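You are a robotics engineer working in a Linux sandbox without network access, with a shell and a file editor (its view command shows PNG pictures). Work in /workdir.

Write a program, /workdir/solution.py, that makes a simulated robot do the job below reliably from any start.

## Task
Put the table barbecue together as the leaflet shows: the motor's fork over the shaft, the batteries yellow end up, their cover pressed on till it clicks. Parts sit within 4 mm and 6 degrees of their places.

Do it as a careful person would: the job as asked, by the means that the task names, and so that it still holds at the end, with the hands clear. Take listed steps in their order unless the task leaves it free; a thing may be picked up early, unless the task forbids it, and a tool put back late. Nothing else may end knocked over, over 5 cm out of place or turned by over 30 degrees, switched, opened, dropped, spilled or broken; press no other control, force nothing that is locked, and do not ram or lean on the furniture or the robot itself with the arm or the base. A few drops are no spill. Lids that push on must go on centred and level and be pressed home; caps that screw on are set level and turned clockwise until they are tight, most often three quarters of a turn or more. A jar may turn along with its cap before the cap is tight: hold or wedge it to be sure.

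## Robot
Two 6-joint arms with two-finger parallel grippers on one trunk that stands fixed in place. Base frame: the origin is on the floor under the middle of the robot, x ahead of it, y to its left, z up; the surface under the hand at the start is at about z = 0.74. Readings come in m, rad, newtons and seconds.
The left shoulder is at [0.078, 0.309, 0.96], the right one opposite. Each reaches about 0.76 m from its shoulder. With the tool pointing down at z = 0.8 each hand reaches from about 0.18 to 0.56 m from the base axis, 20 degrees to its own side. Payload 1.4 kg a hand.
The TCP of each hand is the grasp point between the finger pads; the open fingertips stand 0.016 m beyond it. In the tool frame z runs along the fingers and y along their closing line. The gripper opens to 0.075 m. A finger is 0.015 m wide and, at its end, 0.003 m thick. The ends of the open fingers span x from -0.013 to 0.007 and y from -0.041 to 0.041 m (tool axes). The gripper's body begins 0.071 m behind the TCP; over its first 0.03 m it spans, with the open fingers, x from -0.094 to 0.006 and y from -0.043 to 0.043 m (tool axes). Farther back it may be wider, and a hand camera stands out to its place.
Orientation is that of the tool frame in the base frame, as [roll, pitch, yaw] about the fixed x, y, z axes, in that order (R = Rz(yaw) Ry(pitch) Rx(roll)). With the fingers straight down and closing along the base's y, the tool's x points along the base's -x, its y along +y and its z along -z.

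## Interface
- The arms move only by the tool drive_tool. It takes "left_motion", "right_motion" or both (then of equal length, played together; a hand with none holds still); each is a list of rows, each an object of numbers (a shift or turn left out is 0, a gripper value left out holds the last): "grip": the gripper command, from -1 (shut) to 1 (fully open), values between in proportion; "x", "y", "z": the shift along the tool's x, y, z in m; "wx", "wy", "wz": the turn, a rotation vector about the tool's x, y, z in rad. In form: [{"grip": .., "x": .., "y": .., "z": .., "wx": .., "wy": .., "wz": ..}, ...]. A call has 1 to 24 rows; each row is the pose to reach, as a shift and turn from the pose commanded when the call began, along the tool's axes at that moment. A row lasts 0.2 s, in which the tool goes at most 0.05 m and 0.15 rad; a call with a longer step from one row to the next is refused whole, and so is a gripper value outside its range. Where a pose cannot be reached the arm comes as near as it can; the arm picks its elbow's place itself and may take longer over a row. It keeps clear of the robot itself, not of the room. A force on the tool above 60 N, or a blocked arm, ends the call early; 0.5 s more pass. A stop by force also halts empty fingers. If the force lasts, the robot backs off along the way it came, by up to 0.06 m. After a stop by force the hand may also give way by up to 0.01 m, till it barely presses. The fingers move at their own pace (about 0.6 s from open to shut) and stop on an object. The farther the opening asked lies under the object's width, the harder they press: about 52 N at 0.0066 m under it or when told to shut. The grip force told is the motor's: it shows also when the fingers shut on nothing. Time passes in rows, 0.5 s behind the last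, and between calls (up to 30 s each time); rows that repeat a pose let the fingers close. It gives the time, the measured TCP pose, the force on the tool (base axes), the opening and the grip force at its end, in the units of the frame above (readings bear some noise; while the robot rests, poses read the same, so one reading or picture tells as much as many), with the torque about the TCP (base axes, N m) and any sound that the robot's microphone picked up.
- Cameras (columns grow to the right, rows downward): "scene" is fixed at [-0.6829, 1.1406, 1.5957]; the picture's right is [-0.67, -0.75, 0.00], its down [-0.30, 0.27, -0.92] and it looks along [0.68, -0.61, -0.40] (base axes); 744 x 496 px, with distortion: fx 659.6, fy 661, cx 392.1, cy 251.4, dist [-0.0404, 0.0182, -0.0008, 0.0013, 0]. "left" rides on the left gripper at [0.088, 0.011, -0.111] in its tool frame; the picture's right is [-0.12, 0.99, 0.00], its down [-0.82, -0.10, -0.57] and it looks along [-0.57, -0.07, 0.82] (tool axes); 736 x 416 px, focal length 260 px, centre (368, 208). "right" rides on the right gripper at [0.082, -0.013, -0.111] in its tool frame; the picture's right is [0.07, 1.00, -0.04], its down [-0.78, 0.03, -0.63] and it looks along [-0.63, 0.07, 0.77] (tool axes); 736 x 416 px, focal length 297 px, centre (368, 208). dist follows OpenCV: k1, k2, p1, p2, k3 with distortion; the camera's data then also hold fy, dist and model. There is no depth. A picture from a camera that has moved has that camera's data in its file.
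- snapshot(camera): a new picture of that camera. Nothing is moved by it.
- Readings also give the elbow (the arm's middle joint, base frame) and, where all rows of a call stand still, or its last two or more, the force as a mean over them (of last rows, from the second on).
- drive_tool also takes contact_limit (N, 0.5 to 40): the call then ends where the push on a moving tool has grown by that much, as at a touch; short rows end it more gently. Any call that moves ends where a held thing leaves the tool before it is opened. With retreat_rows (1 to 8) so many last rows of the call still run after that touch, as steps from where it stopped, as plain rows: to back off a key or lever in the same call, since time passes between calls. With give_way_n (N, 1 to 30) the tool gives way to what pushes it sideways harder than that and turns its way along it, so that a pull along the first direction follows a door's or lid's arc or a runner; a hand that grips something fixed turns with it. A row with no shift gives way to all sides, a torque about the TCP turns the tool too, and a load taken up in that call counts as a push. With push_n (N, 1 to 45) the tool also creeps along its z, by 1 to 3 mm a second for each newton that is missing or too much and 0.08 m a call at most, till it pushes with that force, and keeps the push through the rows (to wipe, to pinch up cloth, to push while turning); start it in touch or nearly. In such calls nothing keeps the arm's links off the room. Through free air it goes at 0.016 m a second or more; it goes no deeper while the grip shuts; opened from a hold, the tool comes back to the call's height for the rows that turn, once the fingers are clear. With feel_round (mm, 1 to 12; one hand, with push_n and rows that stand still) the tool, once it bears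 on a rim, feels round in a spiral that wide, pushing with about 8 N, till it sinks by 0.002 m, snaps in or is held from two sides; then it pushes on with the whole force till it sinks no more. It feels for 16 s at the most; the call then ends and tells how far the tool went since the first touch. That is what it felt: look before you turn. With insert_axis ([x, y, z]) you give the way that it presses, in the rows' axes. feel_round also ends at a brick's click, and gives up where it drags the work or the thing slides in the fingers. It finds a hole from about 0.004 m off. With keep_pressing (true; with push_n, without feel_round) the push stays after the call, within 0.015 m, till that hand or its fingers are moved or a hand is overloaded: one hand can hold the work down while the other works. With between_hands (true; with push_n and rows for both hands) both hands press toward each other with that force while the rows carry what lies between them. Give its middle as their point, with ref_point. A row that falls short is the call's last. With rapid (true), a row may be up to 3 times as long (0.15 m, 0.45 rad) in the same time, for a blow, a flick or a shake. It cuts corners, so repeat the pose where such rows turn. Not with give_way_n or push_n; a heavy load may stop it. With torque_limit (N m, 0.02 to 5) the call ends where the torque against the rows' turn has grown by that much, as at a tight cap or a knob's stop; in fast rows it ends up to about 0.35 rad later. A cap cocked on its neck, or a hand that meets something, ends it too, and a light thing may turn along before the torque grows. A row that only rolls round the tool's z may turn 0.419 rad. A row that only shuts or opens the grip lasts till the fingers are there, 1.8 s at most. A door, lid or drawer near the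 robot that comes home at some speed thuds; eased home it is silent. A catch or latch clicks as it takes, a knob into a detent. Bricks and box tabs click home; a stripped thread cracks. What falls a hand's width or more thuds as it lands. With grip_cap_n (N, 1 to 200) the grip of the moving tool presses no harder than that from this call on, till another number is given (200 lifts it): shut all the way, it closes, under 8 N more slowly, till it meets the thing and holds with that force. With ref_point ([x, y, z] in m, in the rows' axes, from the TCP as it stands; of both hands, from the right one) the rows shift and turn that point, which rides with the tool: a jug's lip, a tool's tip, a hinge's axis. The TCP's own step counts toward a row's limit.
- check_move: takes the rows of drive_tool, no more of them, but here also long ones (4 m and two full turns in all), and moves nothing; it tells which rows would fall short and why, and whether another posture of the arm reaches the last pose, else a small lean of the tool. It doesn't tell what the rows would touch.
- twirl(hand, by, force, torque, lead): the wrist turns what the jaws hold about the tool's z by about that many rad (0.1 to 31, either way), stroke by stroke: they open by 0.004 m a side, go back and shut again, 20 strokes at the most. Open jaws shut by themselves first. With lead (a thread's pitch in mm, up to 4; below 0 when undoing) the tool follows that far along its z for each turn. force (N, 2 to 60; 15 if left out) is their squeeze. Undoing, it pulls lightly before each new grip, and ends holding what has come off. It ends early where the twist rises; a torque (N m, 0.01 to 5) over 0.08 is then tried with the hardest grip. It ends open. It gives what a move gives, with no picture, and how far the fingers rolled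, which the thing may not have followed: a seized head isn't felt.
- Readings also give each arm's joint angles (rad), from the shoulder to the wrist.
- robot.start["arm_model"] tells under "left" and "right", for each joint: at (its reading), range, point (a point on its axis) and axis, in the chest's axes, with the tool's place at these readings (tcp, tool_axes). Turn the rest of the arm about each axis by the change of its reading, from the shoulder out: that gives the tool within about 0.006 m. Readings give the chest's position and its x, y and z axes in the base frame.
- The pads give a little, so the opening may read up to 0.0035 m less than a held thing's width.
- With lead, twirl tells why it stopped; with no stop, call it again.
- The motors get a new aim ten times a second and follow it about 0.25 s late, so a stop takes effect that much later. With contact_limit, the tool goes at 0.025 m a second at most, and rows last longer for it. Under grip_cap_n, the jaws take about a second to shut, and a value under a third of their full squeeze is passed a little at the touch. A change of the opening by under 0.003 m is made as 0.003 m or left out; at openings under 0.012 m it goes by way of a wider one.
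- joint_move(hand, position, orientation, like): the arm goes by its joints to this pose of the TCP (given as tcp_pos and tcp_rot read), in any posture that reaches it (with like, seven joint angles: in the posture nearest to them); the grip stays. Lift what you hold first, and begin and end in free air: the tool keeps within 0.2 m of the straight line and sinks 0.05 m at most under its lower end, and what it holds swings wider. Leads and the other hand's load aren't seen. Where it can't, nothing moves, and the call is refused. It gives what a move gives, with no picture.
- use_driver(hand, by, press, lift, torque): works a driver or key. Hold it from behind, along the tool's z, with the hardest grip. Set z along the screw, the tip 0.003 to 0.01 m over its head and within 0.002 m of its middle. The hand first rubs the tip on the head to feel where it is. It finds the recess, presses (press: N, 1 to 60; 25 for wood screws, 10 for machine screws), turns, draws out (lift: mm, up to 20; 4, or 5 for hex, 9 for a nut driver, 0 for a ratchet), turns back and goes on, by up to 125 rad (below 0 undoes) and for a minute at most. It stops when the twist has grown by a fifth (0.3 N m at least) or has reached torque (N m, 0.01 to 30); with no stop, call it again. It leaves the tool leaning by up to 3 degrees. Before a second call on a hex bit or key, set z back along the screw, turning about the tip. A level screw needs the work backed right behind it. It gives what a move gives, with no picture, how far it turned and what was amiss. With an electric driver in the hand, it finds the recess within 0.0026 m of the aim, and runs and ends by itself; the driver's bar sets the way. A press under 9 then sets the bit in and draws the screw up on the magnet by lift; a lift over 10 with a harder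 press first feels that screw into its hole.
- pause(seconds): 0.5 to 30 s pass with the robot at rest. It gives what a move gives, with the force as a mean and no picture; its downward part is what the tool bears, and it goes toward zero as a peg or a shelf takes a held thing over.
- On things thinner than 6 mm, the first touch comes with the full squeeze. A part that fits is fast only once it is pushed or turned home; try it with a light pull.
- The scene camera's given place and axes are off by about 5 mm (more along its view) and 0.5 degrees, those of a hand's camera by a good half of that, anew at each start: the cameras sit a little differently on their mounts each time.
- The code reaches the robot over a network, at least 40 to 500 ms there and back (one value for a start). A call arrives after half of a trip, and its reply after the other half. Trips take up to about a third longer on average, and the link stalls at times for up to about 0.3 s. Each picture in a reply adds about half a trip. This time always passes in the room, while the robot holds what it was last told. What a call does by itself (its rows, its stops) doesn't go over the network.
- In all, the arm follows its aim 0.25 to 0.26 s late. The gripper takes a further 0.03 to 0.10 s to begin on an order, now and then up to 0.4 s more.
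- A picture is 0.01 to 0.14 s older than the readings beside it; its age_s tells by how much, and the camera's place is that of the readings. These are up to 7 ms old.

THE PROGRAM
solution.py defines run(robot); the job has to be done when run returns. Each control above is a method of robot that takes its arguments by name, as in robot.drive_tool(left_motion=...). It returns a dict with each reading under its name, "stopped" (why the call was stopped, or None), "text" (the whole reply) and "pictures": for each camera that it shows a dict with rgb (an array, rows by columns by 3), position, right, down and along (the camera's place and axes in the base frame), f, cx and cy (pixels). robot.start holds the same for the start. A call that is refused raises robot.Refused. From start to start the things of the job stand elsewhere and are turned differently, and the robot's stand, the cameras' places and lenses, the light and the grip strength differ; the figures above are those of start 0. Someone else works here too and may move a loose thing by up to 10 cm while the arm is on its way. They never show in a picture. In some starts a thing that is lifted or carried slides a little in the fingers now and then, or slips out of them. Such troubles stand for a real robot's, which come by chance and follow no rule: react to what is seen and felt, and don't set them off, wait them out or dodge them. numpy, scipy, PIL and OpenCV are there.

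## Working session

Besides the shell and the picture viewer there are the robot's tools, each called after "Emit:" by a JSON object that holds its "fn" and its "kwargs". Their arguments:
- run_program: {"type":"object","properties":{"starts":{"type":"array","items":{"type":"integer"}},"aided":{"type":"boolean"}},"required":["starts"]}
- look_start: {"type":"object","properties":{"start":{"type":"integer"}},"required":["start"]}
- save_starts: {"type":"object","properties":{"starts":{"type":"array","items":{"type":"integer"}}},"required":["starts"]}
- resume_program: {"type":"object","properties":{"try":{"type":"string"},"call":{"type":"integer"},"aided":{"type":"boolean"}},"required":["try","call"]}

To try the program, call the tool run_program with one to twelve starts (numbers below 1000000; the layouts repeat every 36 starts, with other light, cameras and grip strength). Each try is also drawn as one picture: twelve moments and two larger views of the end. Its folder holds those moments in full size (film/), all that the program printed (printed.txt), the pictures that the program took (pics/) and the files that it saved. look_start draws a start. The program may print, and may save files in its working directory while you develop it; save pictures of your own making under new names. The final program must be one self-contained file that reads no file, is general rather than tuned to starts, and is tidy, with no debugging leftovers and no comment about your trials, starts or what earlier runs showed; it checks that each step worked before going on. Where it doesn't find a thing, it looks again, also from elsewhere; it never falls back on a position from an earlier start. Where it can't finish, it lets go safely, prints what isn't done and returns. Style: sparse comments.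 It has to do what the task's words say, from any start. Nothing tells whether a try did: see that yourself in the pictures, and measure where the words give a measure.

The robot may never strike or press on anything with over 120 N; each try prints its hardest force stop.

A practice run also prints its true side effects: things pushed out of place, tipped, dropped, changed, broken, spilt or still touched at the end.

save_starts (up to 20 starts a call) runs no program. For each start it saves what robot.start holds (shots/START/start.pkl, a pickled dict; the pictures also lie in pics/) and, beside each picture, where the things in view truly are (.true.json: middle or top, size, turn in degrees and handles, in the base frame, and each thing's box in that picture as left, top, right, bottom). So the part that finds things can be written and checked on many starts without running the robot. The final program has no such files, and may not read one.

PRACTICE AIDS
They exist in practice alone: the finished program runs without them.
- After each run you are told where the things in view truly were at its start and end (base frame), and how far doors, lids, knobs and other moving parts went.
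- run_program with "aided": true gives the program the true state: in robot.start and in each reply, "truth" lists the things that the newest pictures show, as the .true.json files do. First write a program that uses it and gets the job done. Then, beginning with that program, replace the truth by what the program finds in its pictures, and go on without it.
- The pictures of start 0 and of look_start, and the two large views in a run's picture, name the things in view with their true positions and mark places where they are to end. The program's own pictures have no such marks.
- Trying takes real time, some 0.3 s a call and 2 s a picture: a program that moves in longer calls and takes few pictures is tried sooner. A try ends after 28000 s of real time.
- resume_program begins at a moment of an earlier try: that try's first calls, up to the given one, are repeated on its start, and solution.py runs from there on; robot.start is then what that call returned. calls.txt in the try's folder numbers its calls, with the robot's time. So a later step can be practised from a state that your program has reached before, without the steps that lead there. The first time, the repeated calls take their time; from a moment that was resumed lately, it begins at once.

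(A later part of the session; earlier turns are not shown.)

View /workdir/view/a.png

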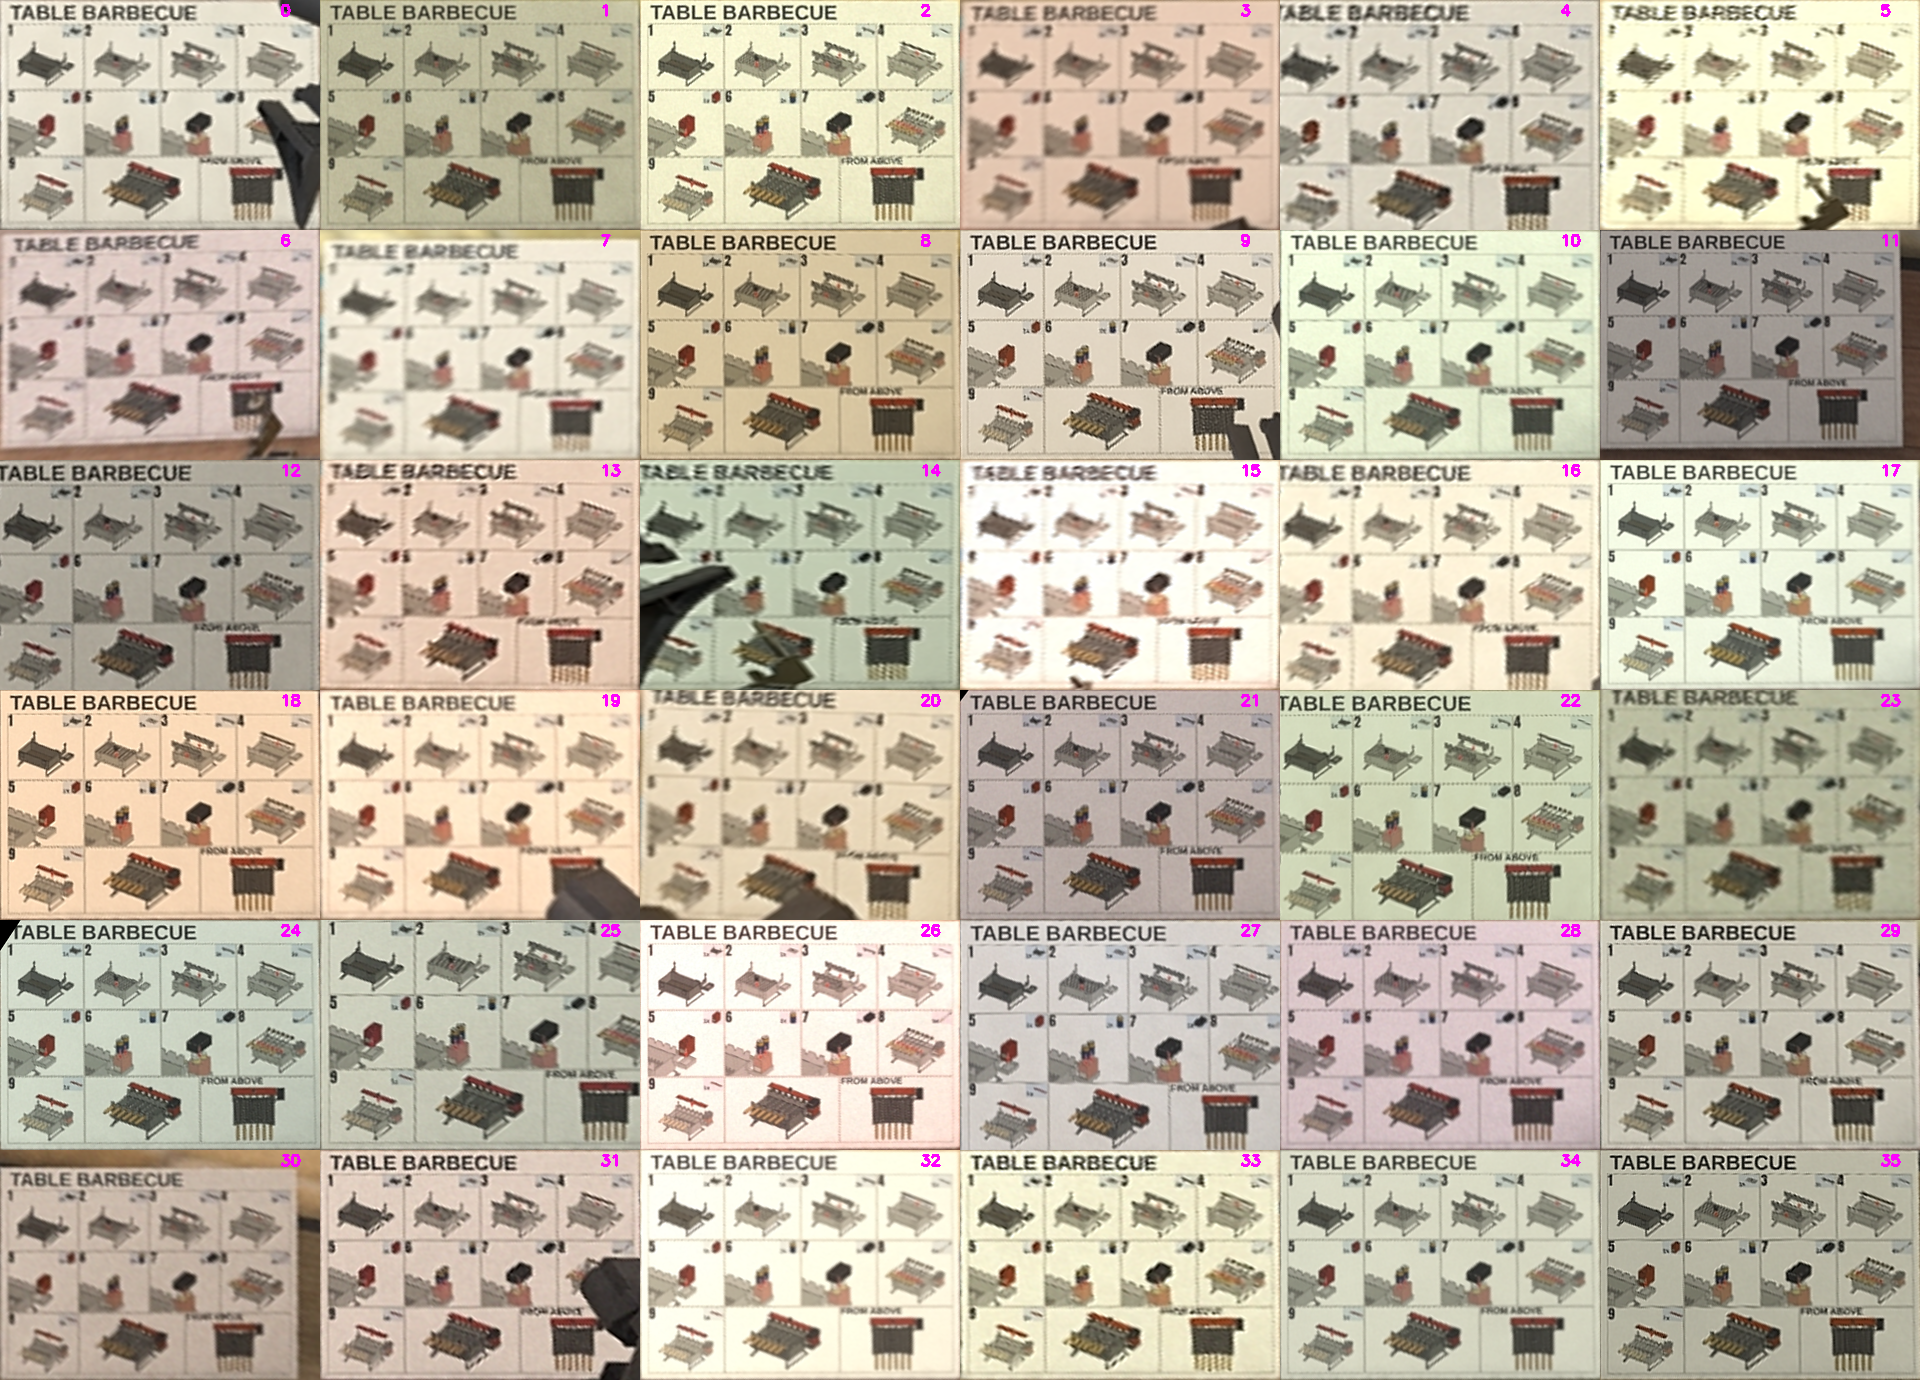

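```bash
cd /workdir && cat src/c_view.py src/d_arm.py
```

```text
from a_geom import *  # build: drop


# ---------------------------------------------------------------- pictures

BINS = 12


class View:
    """One picture with its edge points, and for each direction the nearest one to each pixel."""

    def __init__(self, picture, camera):
        rgb = np.ascontiguousarray(picture["rgb"])
        self.f = float(picture["f"])
        self.centre = np.array([picture["cx"], picture["cy"]]) - 0.5
        if picture.get("dist") is not None:
            ideal = np.array([[self.f, 0, self.centre[0]], [0, self.f, self.centre[1]], [0, 0, 1]])
            lens = ideal.copy()
            lens[1, 1] = picture.get("fy", self.f)
            maps = cv2.initUndistortRectifyMap(lens, np.asarray(picture["dist"], float), None,
                                               ideal, rgb.shape[1::-1], cv2.CV_32FC1)
            rgb = cv2.remap(rgb, *maps, cv2.INTER_CUBIC, borderMode=cv2.BORDER_REPLICATE)
        self.rgb, self.camera = rgb, camera
        self.height, self.width = rgb.shape[:2]
        self.clear = np.zeros(rgb.shape[:2], np.uint8)
        self.clear[3:-3, 3:-3] = 1
        lab = cv2.cvtColor(rgb.astype(np.float32) / 255, cv2.COLOR_RGB2Lab)
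        self.lab = cv2.GaussianBlur(lab, (0, 0), 0.6)
        self.nearest = None

    def find_edges(self):
        gx = cv2.Sobel(self.lab, cv2.CV_32F, 1, 0, scale=1 / 8)
        gy = cv2.Sobel(self.lab, cv2.CV_32F, 0, 1, scale=1 / 8)
        tensor = np.dstack([(gx * gx).sum(2), (gx * gy).sum(2), (gy * gy).sum(2)])
        xx, xy, yy = tensor.transpose(2, 0, 1)
        size = np.sqrt((xx + yy + np.hypot(xx - yy, 2 * xy)) / 2)
        xx, xy, yy = cv2.GaussianBlur(tensor, (0, 0), 1.0).transpose(2, 0, 1)
        floor = max(0.9, 1.7 * np.median(size))
        row, col = np.nonzero((size > floor) & (self.clear > 0))
        xx, xy, yy, here = xx[row, col], xy[row, col], yy[row, col], size[row, col]
        angle = np.arctan2(2 * xy, xx - yy) / 2
        across = np.c_[np.cos(angle), np.sin(angle)]
        pixel = np.c_[col, row]
        ahead, behind = between(size, pixel + across), between(size, pixel - across)
        straight = np.hypot(xx - yy, 2 * xy) / (xx + yy)
        peak = (here > ahead) & (here >= behind) & (straight > 0.45)
        offset = (ahead - behind)[peak] / (2 * (2 * here - ahead - behind)[peak])
        self.edge = np.r_[[[-1e4, -1e4]], pixel[peak] + offset[:, None] * across[peak]]
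        self.strength = np.r_[0, here[peak] ** 2 / (here[peak] ** 2 + (1.4 * floor) ** 2)]
        row, col, angle = row[peak], col[peak], angle[peak]
        self.nearest = np.zeros((BINS, self.height, self.width), np.int32)
        for k in range(BINS):
            index = np.nonzero(np.abs(wrap(angle - k * np.pi / BINS, np.pi)) < 19 * DEG)[0]
            if len(index):
                empty = np.ones((self.height, self.width), np.uint8)
                empty[row[index], col[index]] = 0
                labels = cv2.distanceTransformWithLabels(empty, cv2.DIST_L2, 3,
                                                         labelType=cv2.DIST_LABEL_PIXEL)[1]
                self.nearest[k] = np.r_[0, index + 1][labels]

    @property
    def eye(self):
        return self.camera[:3, 3]

    def project(self, points):
        p = (points - self.eye) @ self.camera[:3, :3]
        return self.f * p[..., :2] / np.maximum(p[..., 2:], 1e-3) + self.centre, p[..., 2]

    def ray(self, pixels):
        p = (np.asarray(pixels, float) - self.centre) / self.f
        return np.insert(p, 2, 1, -1) @ self.camera[:3, :3].T

    def on_level(self, pixels, z):
        ray = self.ray(pixels)
        return self.eye + ray * (z - self.eye[2]) / np.minimum(ray[..., 2:], -1e-3)

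    def index(self, pixels):
        whole = np.clip(np.rint(pixels), 0, [self.width - 1, self.height - 1]).astype(int)
        return whole[..., 1], whole[..., 0]

    def shows(self, points):
        pixels, depth = self.project(points)
        return (self.clear[self.index(pixels)] > 0) & (depth > 0.02)

    def blank(self, corners, margin=0):
        """Leaves out the part of the picture that a convex body covers."""
        depth = self.project(corners)[1] - 0.015
        i, j = np.nonzero((depth > 0)[:, None] & (depth <= 0))
        cuts = corners[i] + (corners[j] - corners[i]) * (depth[i] / (depth[i] - depth[j]))[:, None]
        pixels = self.project(np.r_[corners[depth > 0], cuts])[0]
        if len(pixels):
            hull = cv2.convexHull(np.rint(pixels).astype(np.int32))
            cv2.fillConvexPoly(self.clear, hull, 0)
            if margin:
                cv2.polylines(self.clear, [hull], True, 0, 2 * margin)

    def blank_balls(self, centres, radii):
        for pixel, depth, radius in zip(*self.project(centres), radii):
            if depth > radius:
                cv2.circle(self.clear, np.rint(pixel).astype(int), int(self.f * radius / depth), 0, -1)


def between(image, pixels):
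    low = np.floor(pixels).astype(int)
    (x, y), (u, v) = low.T, (pixels - low).T
    return ((image[y, x] * (1 - u) + image[y, x + 1] * u) * (1 - v)
            + (image[y + 1, x] * (1 - u) + image[y + 1, x + 1] * u) * v)


def visible_edges(view, shape, at, scale, others=(), most=500):
    """Indices and places of the shape's edge points that nothing hides."""
    eye = apply(inv(at), view.eye) / scale
    points = shape.outline(eye)
    index = np.nonzero(view.shows(apply(at, points * scale)))[0]
    index = index[~shape.hides(eye, points[index])]
    for other, other_at in others:
        into = inv(other_at)
        start, ends = apply(into, view.eye), apply(into @ at, points[index] * scale)
        near = norm(np.cross(unit(ends - start), other.middle - start), axis=1) < other.extent
        if near.any():
            near[near] = other.hides(start, ends[near], 0.4 * MM)
            index = index[~near]
    thinning = max(1.0, len(index) / most)
    index = index[np.arange(0, len(index) - 0.5, thinning).astype(int)]
    return index, points[index] * scale, shape.length[index] * scale * thinning


def match(view, poses, points, tangents, lengths, width):
    """For many poses at once: the edge points' misses in pixels, slopes, weights and lengths."""
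    if view.nearest is None:
        view.find_edges()
    seen = inv(view.camera) @ poses
    axes = seen[:, :3, :3].transpose(0, 2, 1)
    arm, tangent = points @ axes, tangents @ axes
    p = arm + seen[:, None, :3, 3]
    depth = np.maximum(p[..., 2:], 0.01)
    flat = p[..., :2] / depth
    along = tangent[..., :2] - flat * tangent[..., 2:]
    stretch = np.hypot(along[..., 0], along[..., 1]) + 1e-9
    nx, ny = -along[..., 1] / stretch, along[..., 0] / stretch
    pixels = view.f * flat + view.centre
    direction = np.rint(np.arctan2(ny, nx) * BINS / np.pi).astype(int) % BINS
    found = view.nearest[(direction, *view.index(pixels))]
    gap = view.edge[found] - pixels
    miss = gap[..., 0] * nx + gap[..., 1] * ny
    aside = gap[..., 0] * ny - gap[..., 1] * nx
    weight = view.strength[found] * np.exp(-0.5 * ((miss / width) ** 2 + (aside / (width + 1)) ** 2))
    zoom = view.f / depth[..., 0]
    push = np.stack([nx, ny, -nx * flat[..., 0] - ny * flat[..., 1]], -1) * zoom[..., None]
    slope = np.concatenate([push, np.cross(arm, push)], -1) @ both(view.camera[:3, :3]).T
    return miss, slope, weight, lengths * stretch * zoom


class Fit:
    """A fitted pose, how well the picture fixes it, and the share of its edges that were found."""

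    def __init__(self, at, information=np.zeros((6, 6)), pull=np.zeros(6), score=0.0, length=0.0):
        self.at, self.information, self.pull = at, information, pull
        self.score, self.length = score, length
        self.in_view = length > 50
        self.good = self.in_view and score > 0.4


PER_PIXEL = 0.15
SCATTER = np.random.default_rng(0).normal(size=(600, 6)).clip(-2.2, 2.2)
SCATTER[0] = 0


def fit_shape(view, shape, guess, spread, scale, others=(), tries=60):
    """Fits the shape's edges from many starts around a guess whose covariance is `spread`."""
    prior = inv(spread + np.eye(6) * 1e-10)
    twists = SCATTER[:tries] @ np.linalg.cholesky(spread + np.eye(6) * 1e-10).T
    stages = [(130, (5, 4, 3, 2, 1.5)), (300, (1.5, 1.2, 1)), (700, (1, 0.8, 0.7, 0.7))]
    at = guess
    for (most, widths), keep in zip(stages, (max(4, tries // 8), 1, 1)):
        index, points, lengths = visible_edges(view, shape, at, scale, others, most)
        if len(index) < 8:
            return Fit(guess)
        for width in widths:
            poses = nudged(guess, twists)
            miss, slope, weight, length = match(view, poses, points, shape.tangent[index],
                                                lengths, width)
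            weighted = (slope * (weight * length * PER_PIXEL / max(1, width) ** 2)[..., None])
            information = weighted.transpose(0, 2, 1) @ slope
            pull = (weighted * miss[..., None]).sum(1)
            score = (weight * length).sum(1) / length.sum(1)
            merit = (score * np.clip(np.median(length.sum(1)) / 12, 12, 60)
                     - 0.25 * ((twists @ prior) * twists).sum(1))
            twists = twists + np.linalg.solve(information + prior,
                                              (pull - twists @ prior)[..., None])[..., 0]
        order = np.argsort(-merit)[:keep]
        best = order[0]
        twists, at = twists[order], poses[best]
    return Fit(at, information[best], pull[best], score[best], length[best].sum())
from b_parts import *  # build: drop
from c_view import *  # build: drop


# ---------------------------------------------------------------- what is known, and how well

class Belief:
    """One Kalman filter over the kit's size, the arms' faults and all poses."""

    def __init__(self):
        self.spread, self.members = np.zeros((0, 0)), []
        self.scale = 1.0
        self.span = self.join(self, [0.025])

    def join(self, member, deviations):
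        first = len(self.spread)
        self.spread = block_diag(self.spread, np.diag(np.square(deviations)))
        self.members.append(member)
        return slice(first, len(self.spread))

    def correct(self, change):
        self.scale *= 1 + change[0]

    def fade(self, span, share, deviations):
        """Keeps a share of what is known about some states and adds new doubt."""
        self.spread[span] *= share
        self.spread[:, span] *= share
        self.spread[span, span] += np.diag(np.square(deviations))

    def update(self, slope, noise, information, pull):
        shared = self.spread @ slope.T
        gain = shared @ inv(np.eye(6) + information @ (slope @ shared + noise))
        self.spread -= gain @ information @ shared.T
        self.spread = (self.spread + self.spread.T) / 2
        change = gain @ pull
        for member in self.members:
            member.correct(change[member.span])


class Frame:
    """An estimated pose, fixed to a parent frame or to the room."""

    def __init__(self, belief, parent, local, deviations):
        self.belief, self.parent, self.local = belief, parent, local
        self.span = belief.join(self, deviations)

    @property
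    def at(self):
        return self.local if self.parent is None else self.parent.at @ self.local

    def correct(self, change):
        self.local = nudged(self.local, change)

    def slope(self):
        """How the pose in the room follows from the filter's states."""
        slope, axes = np.zeros((6, len(self.belief.spread))), np.eye(3)
        if self.parent is not None:
            axes = self.parent.at[:3, :3]
            slope = lever(axes @ self.local[:3, 3]) @ self.parent.slope()
        slope[:, self.span] += both(axes)
        return slope

    def attach(self, parent, at, deviations):
        self.parent, self.local = parent, inv(parent.at) @ at
        self.belief.fade(self.span, 0, deviations)

    def loosen(self, deviations):
        self.belief.fade(self.span, 1, deviations)


class Thing(Frame):
    def __init__(self, kind, parent, local, deviations):
        super().__init__(parent.belief, parent, local, deviations)
        self.kind = kind

    @property
    def body(self):
        """The shape, and the map from its nominal axes into the room."""
        return self.kind.shape, self.at @ pose(np.eye(3) * self.belief.scale)

    def rides_on(self, frame):
        return (frame in (self, self.parent)
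                or isinstance(self.parent, Thing) and self.parent.rides_on(frame))


# ---------------------------------------------------------------- the arms

LIMITS = np.array([[-2.5, -1.535, -1.33, -3.106, -1.535, -2.059],
                   [2.5, 2.059, 1.483, -0.035, 1.535, 2.059]])
INNER_LIMITS = LIMITS + [[0.08, 0.08, 0.35, 0.08, 0.08, 0.03], [-0.08] * 5 + [-0.03]]
SHOULDER, UPPER_ARM = np.array([0.02, 0, 0]), np.array([0, 0, 0.264])
FOREARM, WRIST = np.array([0.245, 0, 0.06]), np.array([0, 0, -0.074])
HAND = np.array([0.044, 0, 0.1663])
WIDEST = 0.075
PAD = 0.0075  # from the TCP to the middle of the pads' ends

# Joint offsets and gains, sag, the foot's shift and tilt, the tool's, and a rest that drifts.
DRIFT = sigmas(0.7, 0.7, 0.8, 0.15, 0.15, 0.15)
FAULTS = np.r_[0.02, 0.015, 0.02, 0.03, 0.03, 0.03, [0.005] * 6, 0.002, 0.003, 0.012, 0.012,
               0.007, 0.007, 0.004, 0.01, 0.01, 0.001, 0.001, 0.001, 0.005, 0.005, DRIFT]


def finger_sections():
    """Rings of corners along a finger, with its pad at y = 0."""
    rings = []
    for z, thick in ((15, 2.6), (-14.5, 6.3), (-52.6, 19.4), (-66, 19.4)):
        near, far = 6.3 + 0.067 * (15 - z), -7.3 - 0.667 * (15 - z)
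        rings.append([(near, 0, z), (near, thick, z), (far, thick, z), (far, 0, z)])
    return np.array(rings)


def gripper_shape(width):
    body = box(-94, 8, -56, 56, -100, -63).corners
    solids = [Solid(body[:4], body[4:], np.zeros((0, 2, 4)))]
    for side in SIDES:
        rings = (finger_sections() + [0, width / MM / 2, 0]) * [1, side, 1]
        tip = [(rings[0, 0], rings[0, 3]), (rings[0, 0], rings[0, 1])]
        for k, (a, b) in enumerate(zip(rings, rings[1:])):
            edges = ([(a[1], b[1]), (a[3], b[3])] + tip)[:4 - 2 * k]
            solids.append(Solid(a, b, with_radius(np.reshape(edges, (-1, 2, 3)))))
    return Shape(solids, step=1.5)


def finger_balls():
    rings, balls = finger_sections()[::-1], []
    for z in (14, 8, 2, -5, -13, -22, -32, -43, -55):
        near, far, thick = (np.interp(z, rings[:, 0, 2], values)
                            for values in (rings[:, 0, 0], rings[:, 2, 0], rings[:, 1, 1]))
        count = round((near - far) / (thick + 3))
        balls += [(x, thick / 2, z, thick / 2)
                  for x in np.linspace(far + thick / 2, near - thick / 2, max(count, 3))]
    return np.array(balls + [(-68, 9, -58, 10), (-86, 9, -64, 10)]) * MM


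FINGER_BALLS = finger_balls()
HAND_BALLS = MM * np.array(
    [(x, y, -79, 18) for x in (-8, -32, -56, -80) for y in (-30, 0, 30)]
    + [(-44, 0, z, 35) for z in (-115, -155, -195)] + [(-85, 0, -112, 22)]
    + [(x, 0, -121, 9) for x in (5, 28, 50, 72)])


def camera_pose(picture):
    u, _, v = np.linalg.svd(np.c_[picture["right"], picture["down"], picture["along"]])
    return pose(u @ v, picture["position"])


class Arm:
    """One arm. `reading` and `command` are in the robot's own terms, `at` is the true pose."""

    def __init__(self, robot, belief, side):
        self.robot, self.belief, self.side = robot, belief, side
        self.foot = np.array([0.06, 0.3 if side == "left" else -0.3, 0.96])
        self.faults = np.zeros(len(FAULTS))
        self.span = belief.join(self, FAULTS)
        self.angles, self.droop = np.zeros(6), np.zeros(6)
        self.note(robot.start)
        self.command, self.in_step, self.held, self.finger_views = self.reading, False, None, 0
        picture = robot.start["pictures"].get(side) or robot.snapshot(camera=side)["pictures"][side]
        self.mount = inv(self.reading) @ camera_pose(picture)
        self.camera = Frame(belief, self, self.mount, sigmas(3, 3, 3.5, 0.3, 0.3, 0.3))

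    # kinematics

    def joints_for(self, readings):
        """Joint angles for tool poses, and how much room is left to the nearest limit."""
        wrist = readings[..., :3, 3] - readings[..., :3, :3] @ HAND - self.foot
        swing = np.arctan2(wrist[..., 1], wrist[..., 0])
        m = rz(-swing) @ readings[..., :3, :3] @ DOWN
        tip = np.arctan2(m[..., 0, 2], m[..., 2, 2])
        out = np.hypot(wrist[..., 0], wrist[..., 1]) - SHOULDER[0] - WRIST[2] * np.sin(tip)
        up = wrist[..., 2] - WRIST[2] * np.cos(tip)
        a, b, span = norm(UPPER_ARM), norm(FOREARM), np.hypot(out, up)
        bend = np.arccos(np.clip((span ** 2 - a * a - b * b) / (2 * a * b), -1, 1))
        lean = np.arctan2(out, up) - np.arctan2(b * np.sin(bend), a + b * np.cos(bend))
        elbow = bend - np.arctan2(FOREARM[0], FOREARM[2])
        angles = np.stack([swing, lean, elbow, tip - lean - elbow,
                           -np.arcsin(m[..., 1, 2].clip(-1, 1)),
                           np.arctan2(m[..., 1, 0], m[..., 1, 1])], -1)
        spare = np.minimum(angles - LIMITS[0], LIMITS[1] - angles).min(-1)
        return angles, np.minimum(spare, 7 * (a + b - span))

    def links(self, angles):
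        """The places of shoulder, elbow and both wrist joints, the joints' axes and the tool."""
        swing, tips = rz(angles[..., 0]), np.cumsum(angles[..., 1:4], -1)
        frames = [swing] + [swing @ ry(tips[..., k]) for k in range(3)]
        steps = [m @ link for m, link in zip(frames, (SHOULDER, UPPER_ARM, FOREARM, WRIST))]
        places = self.foot + np.cumsum(np.stack(steps, -2), -2)
        tool = frames[3] @ rx(angles[..., 4]) @ rz(angles[..., 5]) @ DOWN
        axes = np.stack([swing[..., 2]] + [swing[..., 1]] * 3 + [frames[3][..., 0], -tool[..., 2]], -2)
        return places, axes, pose(tool, places[..., 3, :] + tool @ HAND)

    def sensitivity(self, angles):
        """The twist of the tool for one unit of each fault."""
        places, axes, tool = self.links(angles)
        foot = np.broadcast_to(self.foot, places[..., :1, :].shape)
        pivots = np.concatenate([foot, places, places[..., 3:, :]], -2)
        tcp, own = tool[..., None, :3, 3], tool[..., :3, :3].mT
        room = np.broadcast_to(np.eye(3), own.shape)

        def turning(axis, pivot):
            return np.concatenate([np.cross(axis, tcp - pivot), axis], -1)

        def sliding(axis):
            return np.concatenate([axis, 0 * axis], -1)

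        masses = np.concatenate([(places[..., :2, :] + places[..., 1:3, :]) / 2, places[..., 3:, :],
                                 apply(tool, [[-0.044, 0, -0.11]])], -2)
        weights = np.triu(np.tile([11.8, 8.8, 7.8, 6.9], (4, 1)))
        moments = weights @ masses - weights.sum(1)[:, None] * places
        torques = (np.cross(UP, moments) * axes[..., 1:5, :]).sum(-1, keepdims=True)
        joints = turning(axes, pivots)
        return np.concatenate([joints, joints * angles[..., None], joints[..., 1:5, :] * torques,
                               sliding(room), turning(room[..., :2, :], foot),
                               sliding(own), turning(own[..., :2, :], tcp),
                               sliding(room), turning(room, tcp)], -2).mT

    def reading_for(self, tools):
        readings = tools
        for _ in range(3):
            readings = nudged(tools, -self.sensitivity(self.joints_for(readings)[0]) @ self.faults)
        return readings

    def solve(self, tools):
        return self.joints_for(self.reading_for(tools))

    def hand_balls(self, width):
        """Balls that fill the hand, as rows of x, y, z and a radius in the tool's axes."""
        finger = FINGER_BALLS + [0, width / 2, 0, 0]
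        camera = [[*apply(self.mount, [x, 0, -0.013]), 0.018] for x in (-0.01, 0.01)]
        return np.r_[finger, finger * [1, -1, 1, 1], HAND_BALLS, camera]

    def balls(self, angles, width):
        """Centres and radii of the balls of hand and forearm, and the true tool pose."""
        places, axes, tool = self.links(angles)
        tool, hand = nudged(tool, self.sensitivity(angles) @ self.faults), self.hand_balls(width)
        shares = np.linspace(0, 1, 6)[:, None]
        forearm = places[..., 1:2, :] * (1 - shares) + places[..., 2:3, :] * shares
        drive = places[..., 3:, :] + 0.07 * axes[..., 4:5, :]
        return (np.concatenate([apply(tool, hand[:, :3]), drive, forearm], -2),
                np.r_[hand[:, 3], [0.045] * 7], tool)

    # as a member of the filter

    @property
    def at(self):
        return nudged(self.reading, self.effects @ self.faults)

    def correct(self, change):
        self.faults = self.faults + change

    def slope(self):
        slope = np.zeros((6, len(self.belief.spread)))
        slope[:, self.span] = self.effects
        return slope

    def stand_at(self, reading):
        angles = self.joints_for(reading)[0]
        kept = np.exp(-norm(angles - self.angles) / 0.8)
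        self.belief.fade(slice(self.span.stop - 6, self.span.stop), kept,
                         DRIFT * np.sqrt(1 - kept ** 2))
        self.faults[-6:] *= kept
        self.reading, self.angles, self.effects = reading, angles, self.sensitivity(angles)

    # motion

    def note(self, reply):
        self.reply = reply
        axes = Rotation.from_euler("xyz", reply[f"{self.side}_tcp_rot"]).as_matrix()
        self.stand_at(pose(axes, reply[f"{self.side}_tcp_pos"]))
        self.width = reply[f"{self.side}_gripper_width"]
        self.force = np.array(reply[f"{self.side}_contact_force"])

    @property
    def lag(self):
        return self.reading[:3, 3] - self.command[:3, 3]

    def drive(self, readings, opening=None, **options):
        """Runs through poses, one a row, and tells whether nothing has stopped the arm."""
        for first in range(0, len(readings), 24):
            goals = np.asarray(readings[first:first + 24])
            rows = [dict(zip(("x", "y", "z", "wx", "wy", "wz"), row))
                    for row in twist_between(np.eye(4), inv(self.command) @ goals).tolist()]
            if opening is not None:
                rows[0]["grip"] = float(np.clip(2 * opening / WIDEST - 1, -1, 1))
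            self.note(self.robot.drive_tool(**{f"{self.side}_motion": rows}, **options))
            if self.reply["stopped"] or "out of reach" in self.reply["text"]:
                self.command, self.in_step = self.reading, False
                return False
            self.command = goals[-1]
        return True

    def move(self, tool, step=0.012, trim=0.0, **options):
        """Goes straight to a true pose. `trim` is the share of the miss that later moves make up."""
        wanted = self.reading_for(tool)
        way = twist_between(self.command, nudged(wanted, -self.droop))
        count = int(max(norm(way[:3]) / step, norm(way[3:]) / 0.08)) + 1
        shares = np.r_[np.arange(1, count), count - 0.25, count] / count
        arrived = self.drive(nudged(self.command, shares[:, None] * way), **options)
        if arrived:
            self.droop += trim * twist_between(wanted, self.reading)
        return arrived

    def follow(self, path, **options):
        """Goes along a path of joint angles, starting and ending gently."""
        tools, self.droop = self.links(path)[2], np.zeros(6)
        steps = twist_between(tools[:-1], tools[1:])
        pace = 0.6 if self.held else 0.85
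        rows = np.maximum(norm(steps[:, :3], axis=1) / 0.05, norm(steps[:, 3:], axis=1) / 0.15)
        done = np.r_[0, np.cumsum(rows + 1e-6)]
        count = int(done[-1] / pace) + 4
        speeds = np.minimum(np.minimum(np.arange(count) + 1, count - np.arange(count)) / 3, 1)
        wanted = np.cumsum(speeds) / speeds.sum() * done[-1]
        angles = np.stack([np.interp(wanted, done, joint) for joint in path.T], -1)
        return self.drive(self.links(angles)[2], **options)

    def fall_in_step(self):
        """After a stop the commanded pose is not known exactly; a joint move sets it anew."""
        try:
            self.note(self.robot.joint_move(
                hand=self.side, position=self.command[:3, 3].tolist(),
                orientation=Rotation.from_matrix(self.command[:3, :3]).as_euler("xyz").tolist(),
                like=self.reply[f"{self.side}_joint angles"]))
            self.in_step = True
        except self.robot.Refused:
            self.command = self.reading

    def jaws(self, opening):
        self.drive([self.command] * 2, opening)
```

```bash
cd /workdir && cat src/e_room.py src/g_plan.py
```

```text
from d_arm import *  # build: drop


# ---------------------------------------------------------------- seeing and moving in the room

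TRUNK = Shape([box(-150, 148, -430, 430, 830, 897), box(-90, 50, -60, 60, 0, 1700)]
              + [rod((60, s * 300, 897), (60, s * 300, 1000), 52) for s in SIDES], step=100)
STANDING = sigmas(1, 1, 0.3, 0.15, 0.15, 1)


class Room:
    """The things on the table as the cameras see them, and the arms among them."""

    def __init__(self, robot):
        self.robot, self.belief, self.things = robot, Belief(), []
        self.table = Frame(self.belief, None, shift(z=0.74), sigmas(0, 0, 8, 0, 0, 0))
        self.arms = [Arm(robot, self.belief, side) for side in HANDS]
        self.scene = None

    @property
    def scale(self):
        return self.belief.scale

    @property
    def level(self):
        return self.table.at[2, 3]

    def other(self, arm):
        return self.arms[arm is self.arms[0]]

    def all(self, kind):
        return [thing for thing in self.things if thing.kind is kind]

    def add(self, kind, at, deviations):
        """Takes note of a thing on the table, and of what it holds if it is a rack."""
        thing = Thing(kind, self.table, inv(self.table.at) @ at, deviations)
        self.things += [thing] + [Thing(part, thing, shift(*np.multiply(place, MM * self.scale)), loose)
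                                  for part, place, loose in STOCK.get(kind, ())]
        return thing

    # seeing

    def look(self, arm=None):
        """A new picture from a hand, or from the scene camera, without the robot in it."""
        name = arm.side if arm else "scene"
        picture = self.robot.snapshot(camera=name)["pictures"][name]
        if arm:
            arm.stand_at(camera_pose(picture) @ inv(arm.mount))
        elif self.scene is None:
            self.scene = Frame(self.belief, None, camera_pose(picture), sigmas(8, 8, 8, .5, .5, .5))
        frame = arm.camera if arm else self.scene
        view = View(picture, frame.at)
        view.frame, view.reading = frame, arm and arm.reading
        if arm:
            gripper = gripper_shape(arm.width)
            if arm.finger_views < 4 and not arm.held:
                self.find_fingers(arm, view, gripper)
            for hull in gripper.hulls:
                view.blank(apply(arm.at, hull), 16 if hull[:, 2].max() < -0.05 else 3)
        for hull in TRUNK.hulls:
            view.blank(hull)
        for seen in [self.other(arm)] if arm else self.arms:
            centres, radii, _ = seen.balls(seen.angles, seen.width)
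            upper = np.linspace(*seen.links(seen.angles)[0][:2], 7)
            view.blank_balls(np.r_[centres, upper], np.r_[radii, [0.04] * 7] + 0.012)
        return view

    def find_fingers(self, arm, view, gripper):
        """The fingers' outline tells how the camera truly sits on the hand."""
        slope = arm.slope() - lever(arm.at[:3, 3] - view.eye) @ arm.camera.slope()
        noise = np.diag(sigmas(0.3, 0.3, 0.3, 0.3, 0.3, 0.3) ** 2)
        fit = fit_shape(view, gripper, arm.at, slope @ self.belief.spread @ slope.T + noise, 1)
        if fit.good:
            self.accept(view, arm, fit, slope, noise)
            arm.finger_views += 1

    def expect(self, view, thing):
        """How the thing's pose in the picture follows from the states, and the picture's noise."""
        if view.reading is not None:
            view.frame.parent.stand_at(view.reading)
        view.camera = view.frame.at
        sight = thing.at[:3, 3] - view.eye
        slope = thing.slope() - lever(sight) @ view.frame.slope()
        slope[:3, 0] -= sight
        blur = 0.1 * MM + 0.25 * norm(sight) / view.f
        return slope, np.diag([blur] * 3 + [blur / thing.kind.shape.extent] * 3) ** 2

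    def accept(self, view, frame, fit, slope, noise):
        surprise = twist_between(frame.at, fit.at)
        noise = noise + np.diag(np.repeat(0.08 * norm(surprise.reshape(2, 3), axis=1), 3)) ** 2
        self.belief.update(slope, noise, fit.information, fit.information @ surprise + fit.pull)
        view.camera = view.frame.at

    def fit(self, view, thing, tries=20, doubt=np.zeros(6)):
        slope, noise = self.expect(view, thing)
        extra = both(thing.parent.at[:3, :3]) * doubt
        spread = slope @ self.belief.spread @ slope.T + noise + extra @ extra.T
        others = [other.body for other in self.things if other is not thing]
        return fit_shape(view, thing.kind.shape, thing.at, spread, self.scale, others, tries)

    def observe(self, view, thing, doubt=None, tries=20):
        """Corrects the belief by the thing's edges. With `doubt` it may have moved that far."""
        fit = self.fit(view, thing, tries)
        if doubt is not None and fit.length > 0:
            moved = self.fit(view, thing, 100 if fit.score > 0.55 else 500, doubt)
            if moved.good and moved.score > fit.score + 0.02 + 15 / moved.length:
                thing.loosen(doubt)
                fit = moved
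        if fit.good:
            self.accept(view, thing, fit, *self.expect(view, thing))
        return fit

    # moving

    def gap(self, centres, radii, bodies):
        """The least distance of each set of balls from the table and the bodies."""
        gaps = centres[..., 2] - self.level
        for shape, placement in bodies:
            gaps = np.minimum(gaps, shape.distance(apply(inv(placement), centres), radii + 0.025))
        return (gaps - radii).min(-1)

    def clearance(self, arm, angles, width, load=None, ignore=()):
        """For each posture, the least gap between the arm with its load and everything else."""
        centres, radii, tool = arm.balls(angles, width)
        own = np.arange(len(radii) - 7)
        if load is not None:
            own = np.r_[own, len(radii) + np.arange(len(load))]
            centres = np.concatenate([centres, apply(tool, load)], -2)
            radii = np.r_[radii, np.zeros(len(load))]
        bodies = [t.body for t in self.things if t is not arm.held and t not in ignore]
        least = self.gap(centres, radii, bodies + [(TRUNK, np.eye(4))])

        shoulder, elbow = np.split(arm.links(angles)[0][..., :2, :], 2, -2)
        offsets, along = centres[..., own, :] - shoulder, unit(elbow - shoulder)
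        nearest = (offsets * along).sum(-1, keepdims=True).clip(0, 0.264) * along
        return np.minimum(least, (norm(offsets - nearest, axis=-1) - radii[own] - 0.04).min(-1))

    def load_of(self, arm):
        return arm.held and apply(arm.held.local, arm.held.kind.shape.probes * self.scale)

    def gap_between_arms(self, arm, angles):
        def balls(one, at):
            centres, radii, tool = one.balls(at, one.width)
            big = (radii > 0.008) | (np.arange(len(radii)) % 6 == 0)
            load = np.zeros((0, 3)) if one.held is None else self.load_of(one)[::4]
            return (np.concatenate([centres[..., big, :], apply(tool, load)], -2),
                    np.r_[radii[big], np.full(len(load), 0.01)])

        other = self.other(arm)
        (a, ra), (b, rb) = balls(arm, angles), balls(other, other.angles)
        return (norm(a[..., None, :] - b, axis=-1) - ra[:, None] - rb).min((-1, -2))

    def route(self, arm, goal, width):
        """The lowest path of joint angles, up, over and down, that keeps clear of everything."""
        ends = np.array([arm.command, arm.reading_for(goal)])
        best = -1, None
        for rise, out in [(None, 0)] + [(r, o) for o in (0, 0.08) for r in np.arange(0, 0.3, 0.04)]:
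            path = arm.joints_for(ends)[0][:, None]
            if rise is not None:
                climb = (ends[:, 2, 3].max() + rise - ends[:, 2, 3])[:, None] * np.linspace(0, 1, 9)
                legs = shift(z=climb[:, 1:]) @ ends[:, None]
                legs[:, -1, :2, 3] += out * unit(ends[:, :2, 3] - arm.foot[:2])
                path = np.concatenate([path, arm.joints_for(legs)[0].clip(*INNER_LIMITS)], 1)
            count = int(np.abs(path[0, -1] - path[1, -1]).max() / 0.04) + 2
            path = np.r_[path[0], np.linspace(path[0, -1], path[1, -1], count), path[1, ::-1]]
            gaps = np.minimum(self.clearance(arm, path, width, self.load_of(arm)),
                              self.gap_between_arms(arm, path) - 0.02)
            gone = np.r_[0, np.cumsum(norm(np.diff(path, axis=0), axis=1))]
            wanted = np.minimum(np.minimum(gaps[0] + 0.02 * gone, 0.022),
                                gaps[-1] + 0.02 * (gone[-1] - gone)) - 0.002
            if (gaps - wanted).min() > best[0]:
                best = (gaps - wanted).min(), path
            if best[0] >= 0:
                break
        return best[1] if best[0] > -0.012 else None

    def travel(self, arm, goal, opening=None):
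        width = max(arm.width, opening or 0)
        path = self.route(arm, goal, width)
        if path is None:
            raise Trouble(f"the {arm.side} arm finds no free way")
        if not arm.follow(path, opening=opening):
            raise Trouble(f"the {arm.side} arm was stopped on its way")
        if not arm.in_step or norm(arm.lag) > 0.004:
            arm.fall_in_step()

    def park(self, arm):
        angles = np.array([np.sign(arm.foot[1]) * 0.7, 0.1, -0.1, -0.2, 0, 0])
        if np.abs(arm.angles - angles).max() > 0.25:
            self.travel(arm, arm.links(angles)[2])

    def visit(self, arm, target, heading, elevation, distance):
        """Brings a hand's camera to look at a point, as nearly as it can from the given side."""
        radial = np.arctan2(*(target - arm.foot)[1::-1])
        yaw, pitch, far = combinations(radial + np.arange(-2.1, 2.2, 0.3), np.arange(-0.3, 1.3, 0.2),
                                       (1, 1.25, 1.5, 2, 2.6, 3.4))
        axes = rz(yaw) @ ry(-pitch) @ DOWN
        sight = arm.mount[:3, :3] @ [0, np.sin(0.3), np.cos(0.3)]
        tools = pose(axes, target - axes @ arm.mount[:3, 3] - distance * far[:, None] * (axes @ sight))
        cost = norm(axes @ sight - rz(heading) @ ry(elevation)[:, 0], axis=1) + 0.6 * far
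        angles, spare = arm.solve(tools)
        order = [k for k in np.argsort(cost) if spare[k] > 0.06][:60]
        free = (self.clearance(arm, angles[order], WIDEST, self.load_of(arm)) > 0.024) \
            & (self.gap_between_arms(arm, angles[order]) > 0.045)
        if not free.any():
            raise Trouble(f"the {arm.side} camera has no place to look from")
        self.travel(arm, tools[order][free][0], None if arm.held else WIDEST)
        return self.look(arm)
from e_room import *  # build: drop


# ---------------------------------------------------------------- planning

CELL, MAP_CORNER, MAP_SIZE = 0.004, np.array([0.05, -0.95]), (260, 450)
REGRIP_COST, DRAG_COST, HOPELESS_COST = 2.5, 2.0, 9.0


def cells(points):
    whole = np.rint((points[..., :2] - MAP_CORNER) / CELL).astype(np.int32)
    return whole.clip(0, np.subtract(MAP_SIZE, 1))


def patch(image, points, value):
    cv2.fillConvexPoly(image, cv2.convexHull(cells(points)[:, ::-1].astype(np.int32)), value)


def least_on(image, poses, points):
    """For each pose, the map's least value under the points."""
    least = np.full(len(poses), np.inf)
    for point in points:
        least = np.minimum(least, image[tuple(cells(poses[:, :2, :3] @ point + poses[:, :2, 3]).T)])
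    return least


def footprint(points, spacing=0.014):
    """The lowest of the points over each small square."""
    points = points[np.argsort(points[:, 2])]
    return points[np.unique(np.rint(points[:, :2] / spacing), axis=0, return_index=True)[1]]


class Planner(Room):
    """Chooses grips, places to set parts down, and where the trough has to stand."""

    def grips(self, kind):
        holds = kind.holds
        return pose(holds.axes, holds.points * self.scale - PAD * holds.axes[..., 2])

    def opening(self, kind, hold):
        return np.minimum(WIDEST, kind.holds.widths[hold] * self.scale + 2 * kind.play)

    def seat_on_trough(self, step):
        return shift(*np.multiply(STEPS[step][1], MM * self.scale))

    def riders(self):
        """The trough and all that is on it."""
        return [thing for thing in self.things if thing.rides_on(self.trough)]

    # grips

    def strain(self, arm, tools, rise, rough=False):
        """What it costs to come near the arm's limits at the poses and `rise` above them."""
        solve = arm.joints_for if rough else arm.solve
        spare = np.minimum(solve(tools)[1], solve(shift(z=rise) @ tools)[1]) - 0.03 * rough
        return np.where(spare > 0.025, 8 * (0.25 - spare).clip(0), np.inf)

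    def pick_costs(self, arm, thing, at=None, ignore=()):
        """For each hold, the cost of taking the thing by it, and the best of its like turns."""
        kind, real = thing.kind, at is None
        tools = (thing.at if real else at) @ kind.turns[:, None] @ self.grips(kind)
        distinct, first, back = np.unique(tools.reshape(-1, 16).round(5) + 0, True, True, axis=0)
        distinct = distinct.reshape(-1, 4, 4)
        costs = self.strain(arm, distinct, kind.lift + 0.008)
        openings = self.opening(kind, first % tools.shape[1])
        for opening in np.unique(openings[np.isfinite(costs)]):
            some = np.isfinite(costs) & (openings == opening)
            ends = np.array([distinct[some], distinct[some] @ shift(z=-0.04)])
            gaps = self.clearance(arm, arm.solve(ends)[0], opening,
                                  ignore=ignore if real else [thing]).min(0)
            costs[some] += np.where(gaps > 0.002, 100 * (0.004 - gaps).clip(0), np.inf)
        costs = costs[back].reshape(tools.shape[:2])
        return costs.min(0), costs.argmin(0)

    def room_costs(self, arm, step):
        """For each hold, the cost of its own, and none but if the hand has room at the seat."""
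        kind, size = STEPS[step][0], pose(np.eye(3) * self.scale)
        bodies = [self.trough.body] + [(STEPS[k][0].shape, self.trough.at @ self.seat_on_trough(k) @ size)
                                       for k in range(step)]
        tools = self.trough.at @ self.seat_on_trough(step) @ self.grips(kind)
        costs = kind.holds.costs.copy()
        for width in np.unique(kind.holds.widths):
            some, balls = kind.holds.widths == width, arm.hand_balls(width * self.scale + 0.004)
            radii = balls[:, 3] + 0.005 * (balls[:, 3] > 0.008)
            gaps = self.gap(apply(tools[some], balls[:, :3]), radii, bodies)
            costs[some] += np.where(gaps > -0.003, 500 * (0.001 - gaps).clip(0), np.inf)
        return costs

    def seat_costs(self, arm, step):
        kind = STEPS[step][0]
        tools = self.trough.at @ self.seat_on_trough(step) @ self.grips(kind)
        costs = self.room_costs(arm, step) + self.strain(arm, tools, kind.entry + 0.02)
        some = np.isfinite(costs)
        if some.any():
            gaps = self.clearance(arm, arm.solve(tools[some])[0], 0.03,
                                  ignore=self.riders() + [self.parts[step]])
            costs[some] += np.where(gaps > 0.008, 0, np.inf)
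        return costs

    def plan_direct(self, step):
        """The cheapest arm, hold and like turn that bring a step's part to its seat in one go."""
        plans = []
        for arm in self.arms:
            costs, turns = self.pick_costs(arm, self.parts[step])
            costs += self.seat_costs(arm, step)
            plans.append((costs.min(), arm, costs.argmin(), turns[costs.argmin()]))
        return min(plans, key=lambda plan: plan[0])

    # the table from above

    def free_map(self, bodies, above=0.0):
        """Each cell's distance from the bodies' parts that stand higher than `above`."""
        free = np.ones(MAP_SIZE, np.uint8)
        for shape, placement in bodies:
            for hull in shape.hulls:
                corners = apply(placement, hull)
                if corners[:, 2].max() > self.level + above:
                    patch(free, corners, 0)
        return cv2.distanceTransform(free, cv2.DIST_L2, 5).clip(0, 100) * CELL

    def mark_table(self):
        """The table is trusted only as far as things stand on it."""
        area = np.zeros(MAP_SIZE, np.uint8)
        patch(area, np.concatenate([apply(thing.body[1], thing.kind.shape.corners)
                                    for thing in self.things if thing.parent is self.table]), 1)
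        self.inland = cv2.distanceTransform(area, cv2.DIST_L2, 5) * CELL

    def free_spots(self, thing, keep_off=()):
        """Upright poses on the table where the thing has room, and a cost for tight ones."""
        kind = thing.kind
        x, y, yaw = combinations(np.arange(0.2, 0.72, 0.025), np.arange(-0.75, 0.5, 0.025),
                                 np.arange(0, 360 / len(kind.turns), 30) * DEG)
        spots = pose(rz(yaw), np.c_[x, y, 0 * x + self.level])
        bodies = [t.body for t in self.things if t is not thing] + list(keep_off)
        outline = footprint(kind.shape.probes * self.scale)
        room = least_on(self.free_map(bodies), spots, outline)
        good = (room > 0.018) & (least_on(self.inland, spots, outline) > 0.003)
        return spots[good], 40 * (0.045 - room[good]).clip(0)

    def plan_shift(self, step, keep_off=()):
        """A spot to bring a step's part to, from which it can be taken on to its seat."""
        thing = self.parts[step]
        kind, grips = thing.kind, self.grips(thing.kind)
        spots, crowded = self.free_spots(thing, keep_off)
        picks = [self.pick_costs(arm, thing) for arm in self.arms]
        seats = [kind.holds.costs if keep_off else self.seat_costs(arm, step) for arm in self.arms]

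        def cheapest(arm, costs):
            holds = [k for k in np.lexsort((costs, ~kind.holds.usual)) if np.isfinite(costs[k])][:40]
            turns = kind.turns[::len(kind.turns) // 6 or 1]
            tools = spots[:, None] @ (turns[:, None] @ grips[holds]).reshape(-1, 4, 4)
            return (self.strain(arm, tools, 0.02, rough=True)
                    + np.tile(costs[holds], len(turns))).min(1, initial=np.inf)

        there = [cheapest(arm, pick[0] + kind.holds.costs) for arm, pick in zip(self.arms, picks)]
        onward = [cheapest(arm, seat) for arm, seat in zip(self.arms, seats)]
        rough = (np.min(there, 0) + np.min(onward, 0) + crowded
                 + norm(spots[:, :3, 3] - thing.at[:3, 3], axis=1))
        plans = []
        for k in np.argsort(rough)[:min(60, np.isfinite(rough).sum())]:
            onward = min((self.pick_costs(arm, thing, spots[k])[0] + seat).min()
                         for arm, seat in zip(self.arms, seats))
            for arm, (costs, turns) in zip(self.arms, picks):
                down, down_turns = self.pick_costs(arm, thing, spots[k])
                costs = costs + kind.holds.costs + down + onward + crowded[k]
                hold = costs.argmin()
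                if np.isfinite(costs[hold]):
                    plans.append((costs[hold], arm, hold, turns[hold],
                                  spots[k] @ kind.turns[down_turns[hold]]))
            if len(plans) > 5:
                break
        return min(plans, key=lambda plan: plan[0])[1:] if plans else None

    # the trough's place

    def stand_costs(self, stands, steps, rough):
        """For each pose of the trough, what the steps would cost. The first has to be possible."""
        total = np.zeros(len(stands))
        for step, holds in steps:
            kind, alive = STEPS[step][0], np.isfinite(total)
            best = np.full(alive.sum(), np.inf if step == steps[0][0] else HOPELESS_COST)
            for arm, costs in zip(self.arms, holds):
                for hold in np.nonzero(np.isfinite(costs) & kind.holds.usual)[0]:
                    open_to = best > costs[hold]
                    if open_to.any():
                        tools = stands[alive][open_to] @ (self.seat_on_trough(step) @ self.grips(kind)[hold])
                        cost = costs[hold] + self.strain(arm, tools, kind.entry + 0.025, rough)
                        cost[(tools @ arm.mount)[:, 0, 3] < 0.19] = np.inf
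                        best[open_to] = np.minimum(best[open_to], cost)
            total[alive] += best
            total[total > total.min() + 16] = np.inf
        return total

    def plan_drag(self, steps):
        """The trough's way to the best place for the steps, and the small parts that bar it."""
        here, riders = self.trough.at, self.riders()
        grid = [here[0, 3] + np.arange(-30, 8) * 0.018, here[1, 3] + np.arange(-14, 15) * 0.018,
                yaw_of(here) + np.arange(-20, 21) * 9 * DEG]
        x, y, yaw = combinations(*grid)
        number = np.arange(len(x)).reshape([len(g) for g in grid])
        stands, start = pose(rz(yaw), np.c_[x, y, 0 * x + here[2, 3]]), number[30, 14, 20]

        outline = footprint(np.concatenate([apply(inv(here) @ t.body[1], t.kind.shape.probes)
                                            for t in riders] + [TROUGH_FLOOR * self.scale]))
        tiers = np.array([0, 0.036, 0.053, 0.075])
        tier = np.searchsorted(tiers, outline[:, 2] - 0.005).clip(1) - 1
        near = np.nonzero((least_on(self.inland, stands, outline[tier == 0]) > 0.012)
                          | (norm(stands[:, :3, 3] - here[:3, 3], axis=1) < 0.04)
                          & (np.abs(yaw - yaw[start]) < 10 * DEG))[0]

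        def gaps(things, tiers):
            least, bodies = np.zeros(len(stands)), [thing.body for thing in things]
            least[near] = np.min([least_on(self.free_map(bodies, above), stands[near], outline[tier == k])
                                  for k, above in enumerate(tiers)], 0)
            return least

        rest = [t for t in self.things if t not in riders and t.rides_on(self.table)]
        small = [t for t in rest if t.kind in (MOTOR, BATTERY, COVER)]
        groups = [[t for t in rest if t not in small]] + [[t] for t in small]
        passing = np.array([gaps(group, tiers) for group in groups])
        beside = np.array([gaps([t for t in group if t in self.parts], 0 * tiers) for group in groups])
        crowded = 60 * (0.03 - beside).clip(0) + 4 * (beside < 0.005)
        crowded[0] /= 4

        moves = np.array([m for m in product((-1, 0, 1), repeat=3) if any(m)])
        inner = np.intersect1d(number[1:-1, 1:-1, 1:-1], near)
        tails = np.repeat(inner, len(moves))
        heads = tails + np.tile(moves @ number.strides // number.itemsize, len(inner))
        lengths = np.tile(norm(moves * [0.018, 0.018, 0.025], axis=1), len(inner))
        ways = []
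        for stays in product((True, False), repeat=len(small)):
            stays = np.array([True, *stays])
            gap = passing[stays].min(0)
            free = gap[heads] > min(0.009, gap[start] - 0.002)
            weights = lengths * (2 + 500 * (0.025 - gap[heads]).clip(0))
            graph = csr_matrix((weights[free], (tails[free], heads[free])), (len(x), len(x)))
            cost, before = dijkstra(graph, indices=start, return_predecessors=True)
            cost += DRAG_COST * (cost > 0) + REGRIP_COST * (~stays).sum() + crowded[stays].sum(0)
            ways.append((cost, before, [t for t, stay in zip(small, stays[1:]) if not stay]))

        holds = []
        for step in steps:
            regrip = REGRIP_COST if self.parts[step].parent is self.table else np.inf
            holds.append((step, [self.room_costs(arm, step) + np.minimum(
                self.pick_costs(arm, self.parts[step], ignore=riders)[0], regrip) for arm in self.arms]))
        way = np.min([cost for cost, _, _ in ways], 0)
        goals = np.nonzero(np.isfinite(way))[0]
        for rough, keep in ((True, 150), (False, 1)):
            total = way[goals] + self.stand_costs(stands[goals], holds, rough)
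            goals = goals[np.argsort(total)[:keep]]
        if goals[0] == start or not np.isfinite(total.min()):
            return None
        _, before, barring = min(ways, key=lambda one: one[0][goals[0]])
        path = [goals[0]]
        while path[-1] != start:
            path.append(before[path[-1]])
        return stands[path[::-1]], barring

    def plan_trough_grip(self, path):
        """The arm and hold that take the trough farthest along its way."""
        grips, riders, plans = self.grips(TROUGH), self.riders(), []
        for arm in self.arms:
            costs = self.pick_costs(arm, self.trough)[0] + TROUGH.holds.costs
            for hold in np.nonzero(np.isfinite(costs))[0]:
                angles, spare = arm.solve(path @ grips[hold])
                free = (spare > 0.025) & (self.clearance(arm, angles, 0.02, ignore=riders) > 0.012)
                reach = np.cumprod(free).sum()
                while 1 < reach < len(path) and spare[reach - 1] < 0.12:
                    reach -= 1
                cost = costs[hold] + 4 * (0.25 - spare[reach - 1]).clip(0)
                plans.append((cost - 0.6 * reach - 3 * (reach == len(path)), arm, hold, reach))
        plans = [plan for plan in plans if plan[3] > 1]
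        return min(plans, key=lambda plan: plan[0])[1:] if plans else None
```

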